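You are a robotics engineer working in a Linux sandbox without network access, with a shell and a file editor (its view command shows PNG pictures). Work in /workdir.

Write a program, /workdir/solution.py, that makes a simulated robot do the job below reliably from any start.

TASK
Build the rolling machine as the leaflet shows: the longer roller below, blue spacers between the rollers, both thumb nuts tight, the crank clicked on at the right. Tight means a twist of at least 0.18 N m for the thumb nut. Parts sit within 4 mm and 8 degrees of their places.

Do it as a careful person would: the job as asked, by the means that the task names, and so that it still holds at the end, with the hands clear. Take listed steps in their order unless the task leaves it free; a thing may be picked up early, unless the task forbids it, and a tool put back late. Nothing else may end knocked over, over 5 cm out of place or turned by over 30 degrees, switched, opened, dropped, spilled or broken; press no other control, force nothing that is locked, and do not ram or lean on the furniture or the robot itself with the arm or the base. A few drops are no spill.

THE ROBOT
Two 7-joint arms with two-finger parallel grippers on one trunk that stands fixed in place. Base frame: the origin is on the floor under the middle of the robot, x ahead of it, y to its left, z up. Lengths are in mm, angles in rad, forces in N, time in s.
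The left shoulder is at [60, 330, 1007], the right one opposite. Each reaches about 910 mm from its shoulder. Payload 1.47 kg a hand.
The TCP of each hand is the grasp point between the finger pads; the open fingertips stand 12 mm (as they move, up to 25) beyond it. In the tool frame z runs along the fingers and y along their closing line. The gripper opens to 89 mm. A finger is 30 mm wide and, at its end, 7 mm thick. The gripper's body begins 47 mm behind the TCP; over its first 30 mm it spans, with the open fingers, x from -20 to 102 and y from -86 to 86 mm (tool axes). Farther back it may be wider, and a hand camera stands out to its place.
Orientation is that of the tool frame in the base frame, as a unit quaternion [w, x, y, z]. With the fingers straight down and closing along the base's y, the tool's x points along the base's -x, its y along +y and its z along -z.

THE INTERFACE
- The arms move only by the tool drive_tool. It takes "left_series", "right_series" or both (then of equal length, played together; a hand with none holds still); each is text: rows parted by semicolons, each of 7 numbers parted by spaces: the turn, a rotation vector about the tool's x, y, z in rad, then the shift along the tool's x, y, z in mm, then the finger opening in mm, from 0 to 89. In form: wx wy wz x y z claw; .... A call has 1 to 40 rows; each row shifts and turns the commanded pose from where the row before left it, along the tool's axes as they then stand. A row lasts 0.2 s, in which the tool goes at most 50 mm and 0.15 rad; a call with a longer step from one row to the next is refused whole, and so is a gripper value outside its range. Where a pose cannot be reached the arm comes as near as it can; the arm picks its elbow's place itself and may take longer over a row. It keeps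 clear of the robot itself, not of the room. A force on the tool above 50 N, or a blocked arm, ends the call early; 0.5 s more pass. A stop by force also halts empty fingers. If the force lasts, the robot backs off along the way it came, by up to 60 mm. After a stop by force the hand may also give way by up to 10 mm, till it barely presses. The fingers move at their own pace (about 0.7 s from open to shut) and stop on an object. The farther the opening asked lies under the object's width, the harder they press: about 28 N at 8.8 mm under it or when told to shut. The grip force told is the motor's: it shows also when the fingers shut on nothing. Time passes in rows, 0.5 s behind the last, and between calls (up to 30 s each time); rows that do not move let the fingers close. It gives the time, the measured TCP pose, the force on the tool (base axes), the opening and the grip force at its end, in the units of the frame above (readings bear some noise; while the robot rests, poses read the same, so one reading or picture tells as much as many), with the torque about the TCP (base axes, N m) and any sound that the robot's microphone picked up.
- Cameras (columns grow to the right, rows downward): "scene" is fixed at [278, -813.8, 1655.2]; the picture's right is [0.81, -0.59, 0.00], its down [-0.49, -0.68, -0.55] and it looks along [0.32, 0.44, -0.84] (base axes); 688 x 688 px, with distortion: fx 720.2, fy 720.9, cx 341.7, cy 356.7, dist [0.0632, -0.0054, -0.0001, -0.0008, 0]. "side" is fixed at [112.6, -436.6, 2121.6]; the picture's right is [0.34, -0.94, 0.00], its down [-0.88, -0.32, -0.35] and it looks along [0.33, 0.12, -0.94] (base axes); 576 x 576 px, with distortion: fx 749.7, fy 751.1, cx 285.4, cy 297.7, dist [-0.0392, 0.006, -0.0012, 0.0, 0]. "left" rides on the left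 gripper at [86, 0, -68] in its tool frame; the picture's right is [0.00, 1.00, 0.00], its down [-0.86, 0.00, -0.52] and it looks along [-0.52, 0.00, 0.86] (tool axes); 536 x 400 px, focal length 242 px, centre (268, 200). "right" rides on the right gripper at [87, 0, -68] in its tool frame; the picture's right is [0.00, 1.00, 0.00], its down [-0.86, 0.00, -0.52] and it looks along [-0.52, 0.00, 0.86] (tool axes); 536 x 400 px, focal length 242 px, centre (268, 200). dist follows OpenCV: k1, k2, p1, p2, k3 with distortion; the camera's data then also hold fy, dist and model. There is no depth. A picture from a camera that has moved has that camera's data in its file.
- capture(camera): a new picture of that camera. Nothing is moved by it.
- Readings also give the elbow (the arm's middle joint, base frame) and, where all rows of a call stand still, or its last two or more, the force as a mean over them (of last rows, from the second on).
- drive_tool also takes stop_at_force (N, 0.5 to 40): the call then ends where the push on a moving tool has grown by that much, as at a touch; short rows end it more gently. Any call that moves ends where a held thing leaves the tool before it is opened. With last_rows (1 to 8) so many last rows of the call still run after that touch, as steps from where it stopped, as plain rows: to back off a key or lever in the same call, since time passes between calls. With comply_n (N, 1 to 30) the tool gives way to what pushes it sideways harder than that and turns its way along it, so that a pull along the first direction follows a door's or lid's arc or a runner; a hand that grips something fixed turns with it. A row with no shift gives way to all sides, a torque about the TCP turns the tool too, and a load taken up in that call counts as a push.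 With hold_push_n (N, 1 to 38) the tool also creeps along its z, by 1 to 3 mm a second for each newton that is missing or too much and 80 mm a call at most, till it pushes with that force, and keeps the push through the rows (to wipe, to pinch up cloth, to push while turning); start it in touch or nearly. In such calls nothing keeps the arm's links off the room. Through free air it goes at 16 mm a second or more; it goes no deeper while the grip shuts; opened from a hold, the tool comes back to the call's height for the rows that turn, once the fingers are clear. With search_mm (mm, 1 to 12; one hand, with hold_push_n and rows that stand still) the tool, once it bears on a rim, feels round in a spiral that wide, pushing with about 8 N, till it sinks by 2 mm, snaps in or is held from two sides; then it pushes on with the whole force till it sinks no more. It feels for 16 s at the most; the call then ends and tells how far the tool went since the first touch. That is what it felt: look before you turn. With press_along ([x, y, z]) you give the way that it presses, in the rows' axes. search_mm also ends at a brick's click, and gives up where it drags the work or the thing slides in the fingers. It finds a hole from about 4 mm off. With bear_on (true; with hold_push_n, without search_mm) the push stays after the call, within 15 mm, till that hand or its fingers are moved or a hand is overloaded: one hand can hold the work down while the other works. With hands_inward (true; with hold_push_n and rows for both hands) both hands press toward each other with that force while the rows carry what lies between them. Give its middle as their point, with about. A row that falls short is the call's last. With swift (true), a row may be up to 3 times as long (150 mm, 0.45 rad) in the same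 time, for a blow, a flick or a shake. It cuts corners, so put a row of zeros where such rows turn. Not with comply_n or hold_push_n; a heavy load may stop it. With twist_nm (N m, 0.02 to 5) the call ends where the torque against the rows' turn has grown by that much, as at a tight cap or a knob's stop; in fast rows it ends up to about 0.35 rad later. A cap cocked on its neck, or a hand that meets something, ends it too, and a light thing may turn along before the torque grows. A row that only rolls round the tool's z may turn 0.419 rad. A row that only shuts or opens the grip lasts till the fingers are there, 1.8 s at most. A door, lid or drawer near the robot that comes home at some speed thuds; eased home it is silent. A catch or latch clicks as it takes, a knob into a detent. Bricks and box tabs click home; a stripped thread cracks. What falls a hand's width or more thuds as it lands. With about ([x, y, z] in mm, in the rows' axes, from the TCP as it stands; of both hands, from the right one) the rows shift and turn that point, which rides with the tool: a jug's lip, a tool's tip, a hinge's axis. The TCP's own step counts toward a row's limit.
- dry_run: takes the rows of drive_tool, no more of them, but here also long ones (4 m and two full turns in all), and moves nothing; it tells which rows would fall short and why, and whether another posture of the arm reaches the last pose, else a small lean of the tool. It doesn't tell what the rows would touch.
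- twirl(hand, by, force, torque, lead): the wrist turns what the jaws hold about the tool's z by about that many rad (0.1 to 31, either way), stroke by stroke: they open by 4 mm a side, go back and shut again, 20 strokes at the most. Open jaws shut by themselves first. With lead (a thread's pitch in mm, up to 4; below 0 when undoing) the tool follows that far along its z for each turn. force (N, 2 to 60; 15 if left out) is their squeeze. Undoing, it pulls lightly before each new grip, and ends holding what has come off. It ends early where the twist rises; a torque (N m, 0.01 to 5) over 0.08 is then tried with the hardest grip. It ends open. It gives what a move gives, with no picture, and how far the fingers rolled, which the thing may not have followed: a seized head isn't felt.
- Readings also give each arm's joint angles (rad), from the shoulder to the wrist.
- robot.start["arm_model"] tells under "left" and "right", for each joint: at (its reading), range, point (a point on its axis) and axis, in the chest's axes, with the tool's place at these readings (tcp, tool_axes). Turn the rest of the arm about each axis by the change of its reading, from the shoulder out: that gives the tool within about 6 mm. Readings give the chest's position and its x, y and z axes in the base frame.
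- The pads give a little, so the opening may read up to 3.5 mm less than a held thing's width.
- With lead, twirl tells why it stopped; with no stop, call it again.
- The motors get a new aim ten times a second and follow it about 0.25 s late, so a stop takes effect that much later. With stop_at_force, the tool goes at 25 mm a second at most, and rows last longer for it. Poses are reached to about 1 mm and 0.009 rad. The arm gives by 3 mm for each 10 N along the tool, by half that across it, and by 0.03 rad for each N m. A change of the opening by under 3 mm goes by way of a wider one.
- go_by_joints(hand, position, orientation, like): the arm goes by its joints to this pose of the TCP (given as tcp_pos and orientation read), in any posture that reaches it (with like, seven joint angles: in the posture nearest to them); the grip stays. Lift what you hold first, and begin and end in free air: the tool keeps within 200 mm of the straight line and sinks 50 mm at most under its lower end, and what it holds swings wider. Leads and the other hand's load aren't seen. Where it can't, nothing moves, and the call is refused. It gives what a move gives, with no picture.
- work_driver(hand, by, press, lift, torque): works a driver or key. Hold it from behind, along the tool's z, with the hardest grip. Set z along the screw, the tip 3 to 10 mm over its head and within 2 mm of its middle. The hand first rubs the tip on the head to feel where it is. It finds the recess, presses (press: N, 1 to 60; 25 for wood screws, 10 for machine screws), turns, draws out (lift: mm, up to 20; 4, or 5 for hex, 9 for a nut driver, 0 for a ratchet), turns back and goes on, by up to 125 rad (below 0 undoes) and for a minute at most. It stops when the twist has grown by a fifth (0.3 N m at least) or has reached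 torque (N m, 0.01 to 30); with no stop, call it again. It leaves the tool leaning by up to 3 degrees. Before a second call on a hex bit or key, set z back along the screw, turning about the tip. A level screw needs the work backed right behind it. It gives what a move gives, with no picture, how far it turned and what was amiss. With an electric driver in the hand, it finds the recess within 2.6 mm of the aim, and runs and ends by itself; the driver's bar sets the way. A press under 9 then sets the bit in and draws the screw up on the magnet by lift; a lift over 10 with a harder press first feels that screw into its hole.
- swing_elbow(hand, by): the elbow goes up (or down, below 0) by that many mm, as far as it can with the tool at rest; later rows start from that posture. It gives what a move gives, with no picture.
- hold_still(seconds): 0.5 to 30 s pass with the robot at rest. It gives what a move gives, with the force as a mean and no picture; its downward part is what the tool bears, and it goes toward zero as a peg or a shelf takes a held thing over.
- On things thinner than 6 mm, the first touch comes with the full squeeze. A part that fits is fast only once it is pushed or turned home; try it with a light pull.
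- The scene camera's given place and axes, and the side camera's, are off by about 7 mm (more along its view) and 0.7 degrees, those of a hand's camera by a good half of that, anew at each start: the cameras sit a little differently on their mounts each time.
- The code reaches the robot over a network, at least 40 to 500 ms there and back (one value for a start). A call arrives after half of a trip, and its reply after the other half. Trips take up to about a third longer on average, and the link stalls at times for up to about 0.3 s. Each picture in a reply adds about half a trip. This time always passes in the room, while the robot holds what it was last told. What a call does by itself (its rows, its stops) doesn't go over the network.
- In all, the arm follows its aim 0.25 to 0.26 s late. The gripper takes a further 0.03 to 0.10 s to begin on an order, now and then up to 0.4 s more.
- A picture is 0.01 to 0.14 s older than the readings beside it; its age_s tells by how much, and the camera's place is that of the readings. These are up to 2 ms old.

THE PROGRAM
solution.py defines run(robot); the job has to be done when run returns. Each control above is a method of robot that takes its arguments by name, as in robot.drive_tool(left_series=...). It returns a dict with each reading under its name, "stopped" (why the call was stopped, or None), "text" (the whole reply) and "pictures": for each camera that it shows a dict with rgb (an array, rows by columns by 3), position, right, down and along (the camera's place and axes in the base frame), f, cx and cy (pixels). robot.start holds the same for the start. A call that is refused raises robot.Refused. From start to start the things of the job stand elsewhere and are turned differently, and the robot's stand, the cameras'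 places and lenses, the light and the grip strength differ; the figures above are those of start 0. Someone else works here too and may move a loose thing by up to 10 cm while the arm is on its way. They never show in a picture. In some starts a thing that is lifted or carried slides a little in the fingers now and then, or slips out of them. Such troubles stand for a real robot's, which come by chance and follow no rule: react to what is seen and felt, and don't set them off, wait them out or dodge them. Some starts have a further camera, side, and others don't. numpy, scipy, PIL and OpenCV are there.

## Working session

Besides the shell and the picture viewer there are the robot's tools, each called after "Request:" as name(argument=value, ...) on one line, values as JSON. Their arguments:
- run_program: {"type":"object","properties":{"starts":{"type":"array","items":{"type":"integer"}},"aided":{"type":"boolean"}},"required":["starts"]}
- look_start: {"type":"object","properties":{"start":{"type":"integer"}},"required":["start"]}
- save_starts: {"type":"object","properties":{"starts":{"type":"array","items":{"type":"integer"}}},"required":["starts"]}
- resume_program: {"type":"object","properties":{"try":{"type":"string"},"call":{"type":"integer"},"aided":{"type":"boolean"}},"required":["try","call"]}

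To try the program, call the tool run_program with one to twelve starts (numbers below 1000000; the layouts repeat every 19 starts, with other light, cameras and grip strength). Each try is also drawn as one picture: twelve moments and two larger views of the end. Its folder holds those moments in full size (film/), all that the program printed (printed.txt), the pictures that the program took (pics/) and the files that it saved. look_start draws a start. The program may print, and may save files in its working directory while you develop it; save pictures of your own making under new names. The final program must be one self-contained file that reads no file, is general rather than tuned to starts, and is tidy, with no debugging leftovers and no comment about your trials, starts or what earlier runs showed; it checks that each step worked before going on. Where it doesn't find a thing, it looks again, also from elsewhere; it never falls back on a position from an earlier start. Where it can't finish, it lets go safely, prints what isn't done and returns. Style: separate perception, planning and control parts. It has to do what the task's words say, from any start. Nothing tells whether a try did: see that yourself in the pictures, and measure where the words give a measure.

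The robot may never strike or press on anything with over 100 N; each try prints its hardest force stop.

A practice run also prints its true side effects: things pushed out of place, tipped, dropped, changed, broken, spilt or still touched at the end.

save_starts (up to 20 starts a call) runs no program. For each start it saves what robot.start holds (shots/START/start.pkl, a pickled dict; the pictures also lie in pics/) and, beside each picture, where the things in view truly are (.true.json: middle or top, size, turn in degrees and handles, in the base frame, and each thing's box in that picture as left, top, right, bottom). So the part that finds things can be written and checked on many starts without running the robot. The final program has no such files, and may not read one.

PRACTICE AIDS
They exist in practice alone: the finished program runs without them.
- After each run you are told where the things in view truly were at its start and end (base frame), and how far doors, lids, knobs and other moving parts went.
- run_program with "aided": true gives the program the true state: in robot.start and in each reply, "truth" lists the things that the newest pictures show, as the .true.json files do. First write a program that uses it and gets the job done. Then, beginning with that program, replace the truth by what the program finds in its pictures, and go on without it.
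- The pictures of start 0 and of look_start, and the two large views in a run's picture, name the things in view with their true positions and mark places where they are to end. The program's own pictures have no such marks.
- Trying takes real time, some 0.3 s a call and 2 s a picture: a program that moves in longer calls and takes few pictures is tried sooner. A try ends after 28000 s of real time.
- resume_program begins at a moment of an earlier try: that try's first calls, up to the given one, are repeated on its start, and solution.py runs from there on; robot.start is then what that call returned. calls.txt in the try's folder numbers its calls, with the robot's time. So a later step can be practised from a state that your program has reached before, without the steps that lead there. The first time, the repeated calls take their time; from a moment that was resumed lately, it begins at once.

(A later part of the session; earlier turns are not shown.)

Request:
run_program(starts=[210,211,212,213,214,215,216,217,218])

```text
start 210: the program ran to its end; ended at 877 s after 357 calls; force stops 0; side effects: none; picture: runs/042_start210/film.png
truly, at the start (base frame, mm): drive roller middle [503.0, -33.0, 762.0], turned 171.0 degrees; plain roller middle [573.0, -35.0, 762.0], turned 171.0 degrees; bridge plate middle [651.0, -47.0, 764.0], turned -99.0 degrees; feed plate middle [745.0, -63.0, 768.0], turned -99.0 degrees; gap spacer middle [462.0, -512.0, 747.0], turned -121.0 degrees; pressure block middle [526.0, -431.0, 749.0], turned 23.0 degrees; gap spacer middle [407.0, -522.0, 747.0], turned -120.0 degrees; pressure block middle [765.0, -356.0, 749.0], turned -143.0 degrees; crank middle [614.0, -555.0, 761.0], turned 139.0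 degrees; thumb nut middle [539.0, -478.0, 747.0], turned -73.0 degrees; thumb nut middle [538.0, -602.0, 747.0], turned -175.0 degrees; door panel middle [565.0, 279.0, 776.0], turned -90.0 degrees; garden base middle [580.0, 450.0, 751.0], turned -90.0 degrees; roof spot middle [470.0, 275.0, 746.0], turned -90.0 degrees; roof spot middle [410.0, 275.0, 746.0], turned -90.0 degrees
truly, at the end (base frame, mm): drive roller middle [610.0, -308.0, 810.0], turned 180.0 degrees; plain roller middle [609.0, -299.0, 840.0], turned 0.0 degrees; bridge plate middle [611.0, -301.0, 871.0], turned -90.0 degrees; feed plate middle [558.0, -300.0, 826.0], turned -90.0 degrees; gap spacer middle [610.0, -383.0, 825.0], turned -90.0 degrees; pressure block middle [610.0, -383.0, 856.0], turned 90.0 degrees; gap spacer middle [609.0, -217.0, 825.0], turned -90.0 degrees; pressure block middle [610.0, -217.0, 856.0], turned 90.0 degrees; crank middle [610.0, -417.0, 789.0], turned 179.0 degrees; thumb nut middle [591.0, -383.0, 882.0], turned -79.0 degrees; thumb nut middle [629.0, -217.0, 882.0], turned -177.0 degrees; roof spot middle [410.0, 275.0, 746.0], turned -90.0 degrees; roof spot middle [410.0, 215.0, 746.0], turned -90.0 degrees; roof spot middle [470.0, 275.0, 746.0], turned -90.0 degrees; roof spot middle [470.0, 215.0, 746.0], turned -90.0 degrees; roof spot middle [410.0, 155.0, 746.0], turned -90.0 degrees
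The machine is built.

start 211: the program ran to its end; ended at 935 s after 361 calls; force stops 0; side effects: none; picture: runs/042_start211/film.png
truly, at the start (base frame, mm): drive roller middle [329.0, -52.0, 762.0], turned -167.0 degrees; plain roller middle [395.0, -27.0, 762.0], turned -167.0 degrees; bridge plate middle [472.0, -10.0, 764.0], turned -77.0 degrees; feed plate middle [565.0, 12.0, 768.0], turned -77.0 degrees; gap spacer middle [382.0, -332.0, 747.0], turned -106.0 degrees; pressure block middle [330.0, -258.0, 749.0], turned 68.0 degrees; gap spacer middle [457.0, -400.0, 747.0], turned 37.0 degrees; pressure block middle [383.0, -433.0, 749.0], turned -23.0 degrees; crank middle [521.0, -412.0, 761.0], turned -73.0 degrees; thumb nut middle [313.0, -571.0, 747.0], turned 119.0 degrees; thumb nut middle [454.0, -496.0, 747.0], turned -94.0 degrees; parts rack middle [455.0, -14.0, 750.0], turned -77.0 degrees
truly, at the end (base frame, mm): drive roller middle [510.0, -258.0, 810.0], turned -180.0 degrees; plain roller middle [509.0, -250.0, 840.0], turned 0.0 degrees; bridge plate middle [510.0, -250.0, 871.0], turned -90.0 degrees; feed plate middle [458.0, -250.0, 826.0], turned -90.0 degrees; gap spacer middle [510.0, -167.0, 825.0], turned 90.0 degrees; pressure block middle [510.0, -167.0, 857.0], turned 90.0 degrees; gap spacer middle [510.0, -333.0, 825.0], turned 90.0 degrees; pressure block middle [510.0, -333.0, 856.0], turned 90.0 degrees; crank middle [510.0, -367.0, 789.0], turned -180.0 degrees; thumb nut middle [529.0, -167.0, 882.0], turned 146.0 degrees; thumb nut middle [491.0, -333.0, 882.0], turned -95.0 degrees; door panel middle [465.0, 329.0, 776.0], turned -90.0 degrees; roof spot middle [310.0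, 325.0, 746.0], turned -90.0 degrees; roof spot middle [310.0, 265.0, 746.0], turned -90.0 degrees; roof spot middle [370.0, 325.0, 746.0], turned -90.0 degrees; roof spot middle [370.0, 265.0, 746.0], turned -90.0 degrees
The machine is built.

start 212: the program ran to its end; ended at 841 s after 349 calls; force stops 0; side effects: none; picture: runs/042_start212/film.png
truly, at the start (base frame, mm): drive roller middle [436.0, -70.0, 762.0], turned -164.0 degrees; plain roller middle [500.0, -42.0, 762.0], turned -164.0 degrees; bridge plate middle [576.0, -20.0, 764.0], turned -74.0 degrees; feed plate middle [668.0, 6.0, 768.0], turned -74.0 degrees; gap spacer middle [406.0, -420.0, 747.0], turned 63.0 degrees; pressure block middle [552.0, -453.0, 749.0], turned -47.0 degrees; gap spacer middle [343.0, -515.0, 747.0], turned -124.0 degrees; pressure block middle [548.0, -535.0, 749.0], turned 131.0 degrees; crank middle [692.0, -443.0, 761.0], turned -120.0 degrees; thumb nut middle [472.0, -496.0, 747.0], turned -95.0 degrees; thumb nut middle [460.0, -544.0, 747.0], turned -101.0 degrees; parts rack middle [560.0, -25.0, 750.0], turned -74.0 degrees; chimney middle [505.0, 148.0, 771.0], turned -90.0 degrees; window panel middle [515.0, 179.0, 767.0], turned -90.0 degrees; roof spot middle [420.0, 155.0, 746.0], turned -90.0 degrees; picket fence middle [585.0, 166.0, 772.0], turned -90.0 degrees
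truly, at the end (base frame, mm): drive roller middle [560.0, -308.0, 810.0], turned 180.0 degrees; plain roller middle [560.0, -300.0, 840.0], turned 0.0 degrees; bridge plate middle [560.0, -300.0, 871.0], turned -90.0 degrees; feed plate middle [508.0, -300.0, 826.0], turned -90.0 degrees; gap spacer middle [560.0, -383.0, 825.0], turned 90.0 degrees; pressure block middle [560.0, -383.0, 856.0], turned 90.0 degrees; gap spacer middle [560.0, -217.0, 825.0], turned -90.0 degrees; pressure block middle [560.0, -217.0, 856.0], turned 90.0 degrees; crank middle [560.0, -417.0, 789.0], turned 0.0 degrees; thumb nut middle [541.0, -383.0, 882.0], turned -99.0 degrees; thumb nut middle [579.0, -217.0, 882.0], turned -46.0 degrees; roof spot middle [360.0, 275.0, 746.0], turned -90.0 degrees; roof spot middle [360.0, 215.0, 746.0], turned -90.0 degrees; roof spot middle [420.0, 275.0, 746.0], turned -90.0 degrees; door panel middle [515.0, 279.0, 776.0], turned -90.0 degrees; roof spot middle [420.0, 215.0, 746.0], turned -90.0 degrees
The machine is built.

start 213: the program ran to its end; ended at 1166 s after 482 calls; force stops 0; side effects: none; picture: runs/042_start213/film.png
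truly, at the start (base frame, mm): drive roller middle [533.0, 8.0, 762.0], turned -179.0 degrees; plain roller middle [603.0, 19.0, 762.0], turned -179.0 degrees; bridge plate middle [682.0, 21.0, 764.0], turned -89.0 degrees; feed plate middle [777.0, 23.0, 768.0], turned -89.0 degrees; gap spacer middle [493.0, -349.0, 747.0], turned -40.0 degrees; pressure block middle [682.0, -521.0, 749.0], turned 132.0 degrees; gap spacer middle [517.0, -495.0, 747.0], turned -107.0 degrees; pressure block middle [608.0, -530.0, 749.0], turned 0.0 degrees; crank middle [780.0, -467.0, 761.0], turned -97.0 degrees; thumb nut middle [591.0, -592.0, 747.0], turned -77.0 degrees; thumb nut middle [607.0, -443.0, 747.0], turned -97.0 degrees; parts rack middle [664.0, 21.0, 750.0], turned -89.0 degrees; chimney middle [605.0, 198.0, 771.0], turned -90.0 degrees; roof spot middle [460.0, 205.0, 746.0], turned -90.0 degrees; roof spot middle [520.0, 205.0, 746.0], turned -90.0 degrees; window panel middle [615.0, 229.0, 767.0], turned -90.0 degrees
truly, at the end (base frame, mm): drive roller middle [660.0, -258.0, 810.0], turned 180.0 degrees; plain roller middle [660.0, -249.0, 840.0], turned 180.0 degrees; bridge plate middle [660.0, -250.0, 871.0], turned -90.0 degrees; feed plate middle [607.0, -249.0, 826.0], turned -90.0 degrees; gap spacer middle [660.0, -167.0, 825.0], turned -90.0 degrees; pressure block middle [660.0, -333.0, 856.0], turned -90.0 degrees; gap spacer middle [660.0, -333.0, 825.0], turned -90.0 degrees; pressure block middle [660.0, -167.0, 856.0], turned 90.0 degrees; crank middle [659.0, -367.0, 789.0], turned 180.0 degrees; thumb nut middle [679.0, -167.0, 882.0], turned -148.0 degrees; thumb nut middle [641.0, -333.0, 882.0], turned -131.0 degrees; roof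 spot middle [460.0, 325.0, 746.0], turned -90.0 degrees; roof spot middle [460.0, 265.0, 746.0], turned -90.0 degrees; roof spot middle [460.0, 205.0, 746.0], turned -90.0 degrees; roof spot middle [520.0, 325.0, 746.0], turned -90.0 degrees; roof spot middle [520.0, 265.0, 746.0], turned -90.0 degrees
The left pressure block: it slipped out of the fingers.
The left thumb nut: it slipped out of the fingers.
The left thumb nut: it slipped out of the fingers.
The crank: it slipped out of the fingers.
The machine is built.

start 214: the program ran to its end; ended at 855 s after 338 calls; force stops 0; side effects: none; picture: runs/042_start214/film.png
truly, at the start (base frame, mm): drive roller middle [487.0, -126.0, 762.0], turned -163.0 degrees; plain roller middle [551.0, -96.0, 762.0], turned -163.0 degrees; bridge plate middle [627.0, -73.0, 764.0], turned -73.0 degrees; feed plate middle [718.0, -45.0, 768.0], turned -73.0 degrees; gap spacer middle [388.0, -456.0, 747.0], turned -88.0 degrees; pressure block middle [759.0, -375.0, 749.0], turned 61.0 degrees; gap spacer middle [512.0, -520.0, 747.0], turned 120.0 degrees; pressure block middle [515.0, -562.0, 749.0], turned -91.0 degrees; crank middle [664.0, -508.0, 761.0], turned -117.0 degrees; thumb nut middle [406.0, -625.0, 747.0], turned -98.0 degrees; thumb nut middle [486.0, -622.0, 747.0], turned -75.0 degrees; roof spot middle [410.0, 155.0, 746.0], turned -90.0 degrees; chimney middle [555.0, 148.0, 771.0], turned -90.0 degrees; roof spot middle [470.0, 155.0, 746.0], turned -90.0 degrees; parts rack middle [610.0, -78.0, 750.0], turned -73.0 degrees; roof spot middle [410.0, 215.0, 746.0], turned -90.0 degrees
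truly, at the end (base frame, mm): drive roller middle [610.0, -308.0, 810.0], turned 180.0 degrees; plain roller middle [610.0, -299.0, 840.0], turned -180.0 degrees; bridge plate middle [611.0, -300.0, 871.0], turned -90.0 degrees; feed plate middle [557.0, -301.0, 826.0], turned -90.0 degrees; gap spacer middle [610.0, -217.0, 825.0], turned -90.0 degrees; pressure block middle [610.0, -217.0, 857.0], turned -90.0 degrees; gap spacer middle [610.0, -383.0, 825.0], turned 90.0 degrees; pressure block middle [610.0, -383.0, 857.0], turned -90.0 degrees; crank middle [609.0, -417.0, 789.0], turned 180.0 degrees; thumb nut middle [629.0, -217.0, 882.0], turned 104.0 degrees; thumb nut middle [591.0, -383.0, 882.0], turned -81.0 degrees; roof spot middle [410.0, 275.0, 746.0], turned -90.0 degrees; roof spot middle [410.0, 215.0, 746.0], turned -90.0 degrees; roof spot middle [470.0, 275.0, 746.0], turned -90.0 degrees; roof spot middle [470.0, 215.0, 746.0], turned -90.0 degrees; roof spot middle [410.0, 155.0, 746.0], turned -90.0 degrees
The machine is built.

start 215: the program ran to its end; ended at 947 s after 358 calls; force stops 0; side effects: none; picture: runs/042_start215/film.png
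truly, at the start (base frame, mm): drive roller middle [444.0, -39.0, 762.0], turned -174.0 degrees; plain roller middle [512.0, -22.0, 762.0], turned -174.0 degrees; bridge plate middle [591.0, -14.0, 764.0], turned -84.0 degrees; feed plate middle [685.0, -4.0, 768.0], turned -84.0 degrees; gap spacer middle [352.0, -393.0, 747.0], turned -92.0 degrees; pressure block middle [430.0, -242.0, 749.0], turned -75.0 degrees; gap spacer middle [443.0, -498.0, 747.0], turned -91.0 degrees; pressure block middle [359.0, -300.0, 749.0], turned 159.0 degrees; crank middle [620.0, -522.0, 761.0], turned -119.0 degrees; thumb nut middle [422.0, -426.0, 747.0], turned -118.0 degrees; thumb nut middle [497.0, -521.0, 747.0], turned -120.0 degrees
truly, at the end (base frame, mm): drive roller middle [560.0, -258.0, 810.0], turned -180.0 degrees; plain roller middle [559.0, -249.0, 840.0], turned 0.0 degrees; bridge plate middle [560.0, -249.0, 871.0], turned -90.0 degrees; feed plate middle [508.0, -250.0, 826.0], turned -90.0 degrees; gap spacer middle [560.0, -333.0, 825.0], turned -90.0 degrees; pressure block middle [560.0, -333.0, 856.0], turned 90.0 degrees; gap spacer middle [560.0, -167.0, 825.0], turned -90.0 degrees; pressure block middle [560.0, -167.0, 856.0], turned 90.0 degrees; crank middle [560.0, -367.0, 789.0], turned 180.0 degrees; thumb nut middle [579.0, -167.0, 882.0], turned -121.0 degrees; thumb nut middle [541.0, -333.0, 882.0], turned -123.0 degrees; roof spot middle [360.0, 325.0, 746.0], turned -90.0 degrees; roof spot middle [360.0, 265.0, 746.0], turned -90.0 degrees; roof spot middle [420.0, 325.0, 746.0], turned -90.0 degrees; roof spot middle [420.0, 265.0, 746.0], turned -90.0 degrees; roof spot middle [360.0, 205.0, 746.0], turned -90.0 degrees
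The machine is built.

start 216: the program ran to its end; ended at 958 s after 386 calls; force stops 0; side effects: none; picture: runs/042_start216/film.png
truly, at the start (base frame, mm): drive roller middle [427.0, 15.0, 762.0], turned 164.0 degrees; plain roller middle [497.0, 5.0, 762.0], turned 164.0 degrees; bridge plate middle [573.0, -16.0, 764.0], turned -106.0 degrees; feed plate middle [664.0, -41.0, 768.0], turned -106.0 degrees; gap spacer middle [458.0, -388.0, 747.0], turned -127.0 degrees; pressure block middle [671.0, -409.0, 749.0], turned 71.0 degrees; gap spacer middle [354.0, -467.0, 747.0], turned 26.0 degrees; pressure block middle [538.0, -469.0, 749.0], turned 120.0 degrees; crank middle [600.0, -540.0, 761.0], turned -114.0 degrees; thumb nut middle [339.0, -554.0, 747.0], turned -69.0 degrees; thumb nut middle [514.0, -418.0, 747.0], turned -114.0 degrees; parts rack middle [556.0, -11.0, 750.0], turned -106.0 degrees; chimney middle [505.0, 198.0, 771.0], turned -90.0 degrees; roof spot middle [360.0, 205.0, 746.0], turned -90.0 degrees; roof spot middle [420.0, 205.0, 746.0], turned -90.0 degrees; window panel middle [515.0, 229.0, 767.0], turned -90.0 degrees
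truly, at the end (base frame, mm): drive roller middle [560.0, -258.0, 810.0], turned -180.0 degrees; plain roller middle [560.0, -249.0, 840.0], turned 0.0 degrees; bridge plate middle [561.0, -251.0, 871.0], turned -90.0 degrees; feed plate middle [508.0, -249.0, 826.0], turned -90.0 degrees; gap spacer middle [560.0, -333.0, 825.0], turned -90.0 degrees; pressure block middle [560.0, -167.0, 857.0], turned 90.0 degrees; gap spacer middle [560.0, -167.0, 825.0], turned 90.0 degrees; pressure block middle [560.0, -333.0, 857.0], turned 90.0 degrees; crank middle [559.0, -367.0, 789.0], turned 180.0 degrees; thumb nut middle [579.0, -167.0, 882.0], turned -53.0 degrees; thumb nut middle [541.0, -333.0, 882.0], turned -58.0 degrees; roof spot middle [360.0, 325.0, 746.0], turned -90.0 degrees; roof spot middle [360.0, 265.0, 746.0], turned -90.0 degrees; roof spot middle [420.0, 325.0, 746.0], turned -90.0 degrees; roof spot middle [420.0, 265.0, 746.0], turned -90.0 degrees; roof spot middle [360.0, 205.0, 746.0], turned -90.0 degrees
The crank: it has slid in the fingers.
The machine is built.

start 217: the program ran to its end; ended at 875 s after 363 calls; force stops 0; side effects: none; picture: runs/042_start217/film.png
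truly, at the start (base frame, mm): drive roller middle [424.0, -29.0, 762.0], turned -176.0 degrees; plain roller middle [493.0, -14.0, 762.0], turned -176.0 degrees; bridge plate middle [572.0, -8.0, 764.0], turned -86.0 degrees; feed plate middle [667.0, 0.0, 768.0], turned -86.0 degrees; gap spacer middle [364.0, -414.0, 747.0], turned -92.0 degrees; pressure block middle [324.0, -454.0, 749.0], turned -120.0 degrees; gap spacer middle [465.0, -521.0, 747.0], turned -126.0 degrees; pressure block middle [550.0, -536.0, 749.0], turned -67.0 degrees; crank middle [640.0, -520.0, 761.0], turned -100.0 degrees; thumb nut middle [375.0, -527.0, 747.0], turned -70.0 degrees; thumb nut middle [566.0, -441.0, 747.0], turned -90.0 degrees; parts rack middle [554.0, -9.0, 750.0], turned -86.0 degrees; chimney middle [505.0, 198.0, 771.0], turned -90.0 degrees; roof spot middle [420.0, 205.0, 746.0], turned -90.0 degrees; roof spot middle [360.0, 205.0, 746.0], turned -90.0 degrees; window panel middle [515.0, 229.0, 767.0], turned -90.0 degrees
truly, at the end (base frame, mm): drive roller middle [560.0, -258.0, 810.0], turned -180.0 degrees; plain roller middle [559.0, -249.0, 840.0], turned 0.0 degrees; bridge plate middle [559.0, -250.0, 871.0], turned -90.0 degrees; feed plate middle [508.0, -250.0, 826.0], turned -90.0 degrees; gap spacer middle [560.0, -333.0, 825.0], turned 90.0 degrees; pressure block middle [560.0, -167.0, 856.0], turned -91.0 degrees; gap spacer middle [560.0, -167.0, 825.0], turned -90.0 degrees; pressure block middle [560.0, -333.0, 856.0], turned -90.0 degrees; crank middle [560.0, -367.0, 789.0], turned 180.0 degrees; thumb nut middle [579.0, -167.0, 882.0], turned -46.0 degrees; thumb nut middle [541.0, -333.0, 882.0], turned -96.0 degrees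; roof spot middle [360.0, 325.0, 746.0], turned -90.0 degrees; roof spot middle [360.0, 265.0, 746.0], turned -90.0 degrees; roof spot middle [420.0, 325.0, 746.0], turned -90.0 degrees; roof spot middle [420.0, 265.0, 746.0], turned -90.0 degrees; roof spot middle [360.0, 205.0, 746.0], turned -90.0 degrees
The left spacer: it slipped out of the fingers.
The machine is built.

start 218: the program ran to its end; ended at 850 s after 350 calls; force stops 0; side effects: none; picture: runs/042_start218/film.png
truly, at the start (base frame, mm): drive roller middle [390.0, 3.0, 762.0], turned -175.0 degrees; plain roller middle [459.0, 18.0, 762.0], turned -175.0 degrees; bridge plate middle [538.0, 25.0, 764.0], turned -85.0 degrees; feed plate middle [633.0, 33.0, 768.0], turned -85.0 degrees; gap spacer middle [342.0, -376.0, 747.0], turned -87.0 degrees; pressure block middle [404.0, -379.0, 749.0], turned 173.0 degrees; gap spacer middle [393.0, -421.0, 747.0], turned -76.0 degrees; pressure block middle [404.0, -154.0, 749.0], turned -112.0 degrees; crank middle [561.0, -448.0, 761.0], turned -112.0 degrees; thumb nut middle [421.0, -472.0, 747.0], turned -78.0 degrees; thumb nut middle [456.0, -568.0, 747.0], turned -3.0 degrees; parts rack middle [521.0, 23.0, 750.0], turned -85.0 degrees; chimney middle [505.0, 198.0, 771.0], turned -90.0 degrees; roof spot middle [420.0, 205.0, 746.0], turned -90.0 degrees; roof spot middle [360.0, 205.0, 746.0], turned -90.0 degrees
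truly, at the end (base frame, mm): drive roller middle [560.0, -258.0, 810.0], turned 180.0 degrees; plain roller middle [560.0, -249.0, 840.0], turned 0.0 degrees; bridge plate middle [560.0, -249.0, 871.0], turned -90.0 degrees; feed plate middle [507.0, -250.0, 826.0], turned -90.0 degrees; gap spacer middle [560.0, -333.0, 825.0], turned -90.0 degrees; pressure block middle [560.0, -167.0, 856.0], turned -90.0 degrees; gap spacer middle [560.0, -167.0, 825.0], turned -90.0 degrees; pressure block middle [560.0, -333.0, 856.0], turned 90.0 degrees; crank middle [559.0, -367.0, 789.0], turned 180.0 degrees; thumb nut middle [541.0, -333.0, 882.0], turned -80.0 degrees; thumb nut middle [579.0, -167.0, 882.0], turned 22.0 degrees; roof spot middle [360.0, 325.0, 746.0], turned -90.0 degrees; roof spot middle [360.0, 265.0, 746.0], turned -90.0 degrees; roof spot middle [420.0, 325.0, 746.0], turned -90.0 degrees; roof spot middle [420.0, 265.0, 746.0], turned -90.0 degrees; roof spot middle [360.0, 205.0, 746.0], turned -90.0 degrees
The machine is built.
```

View /workdir/runs/042_start213/film.png

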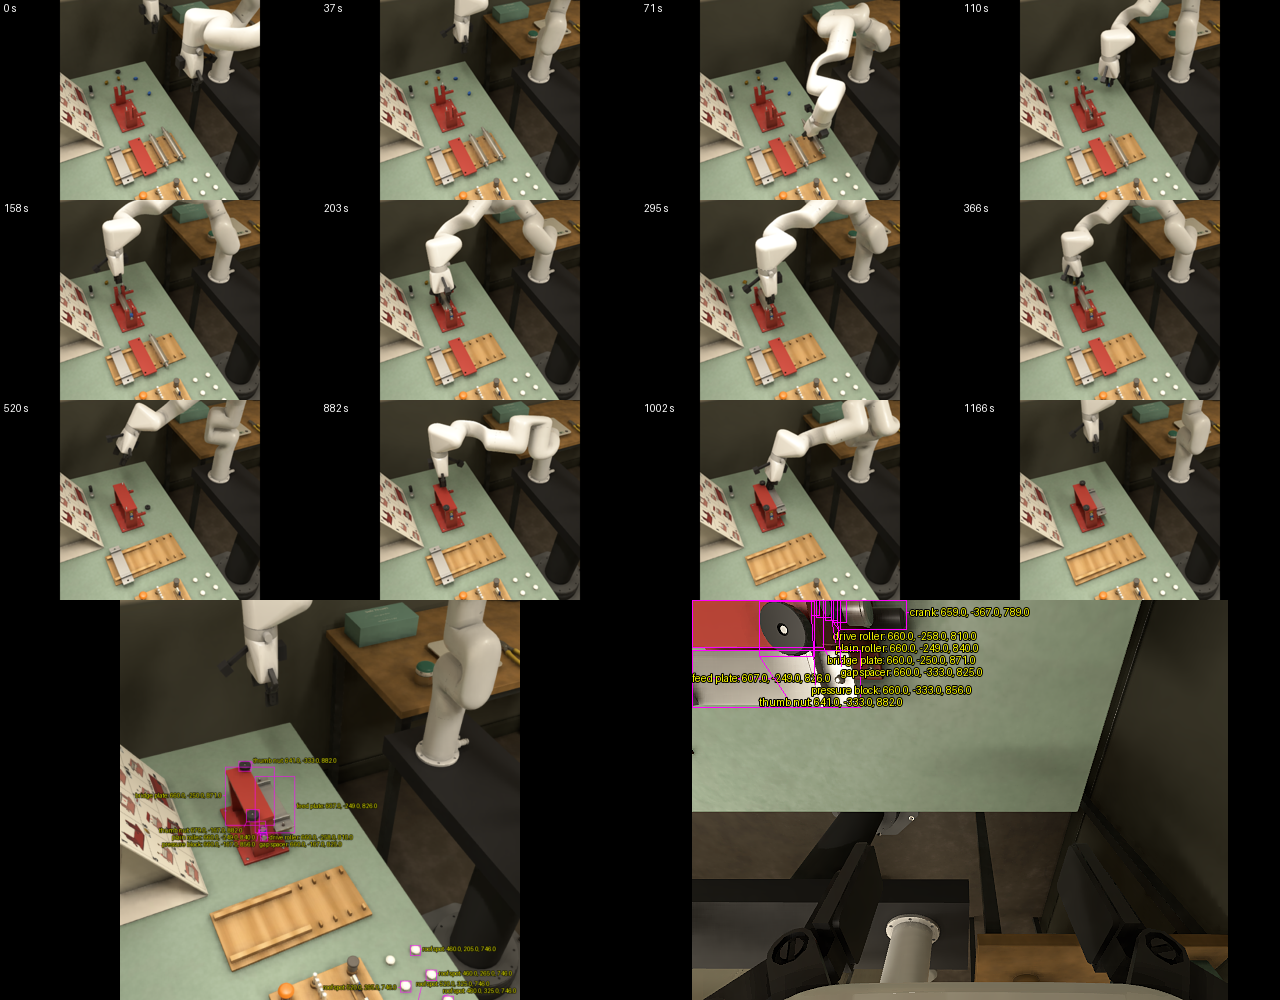

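```bash
cd /workdir; md5sum solution.py runs/042_start218/solution.py; cat runs/038_*/printed.txt runs/042_*/printed.txt | sed 's/^The [a-z ]*: //' | sort | uniq -c; grep -l "slipped out" runs/038_*/printed.txt runs/042_*/printed.txt | wc -l
```

```text
9f09fcf732b3c2b291518e7a74332ebb  solution.py
9f09fcf732b3c2b291518e7a74332ebb  runs/042_start218/solution.py
      1 Not done: crank.
      1 Stopped: no crank is found.
     18 The machine is built.
      4 it has slid in the fingers.
     13 it slipped out of the fingers.
      3 none is known that can be taken.
      1 the fingers missed it.
      3 the hand met something.
8
```

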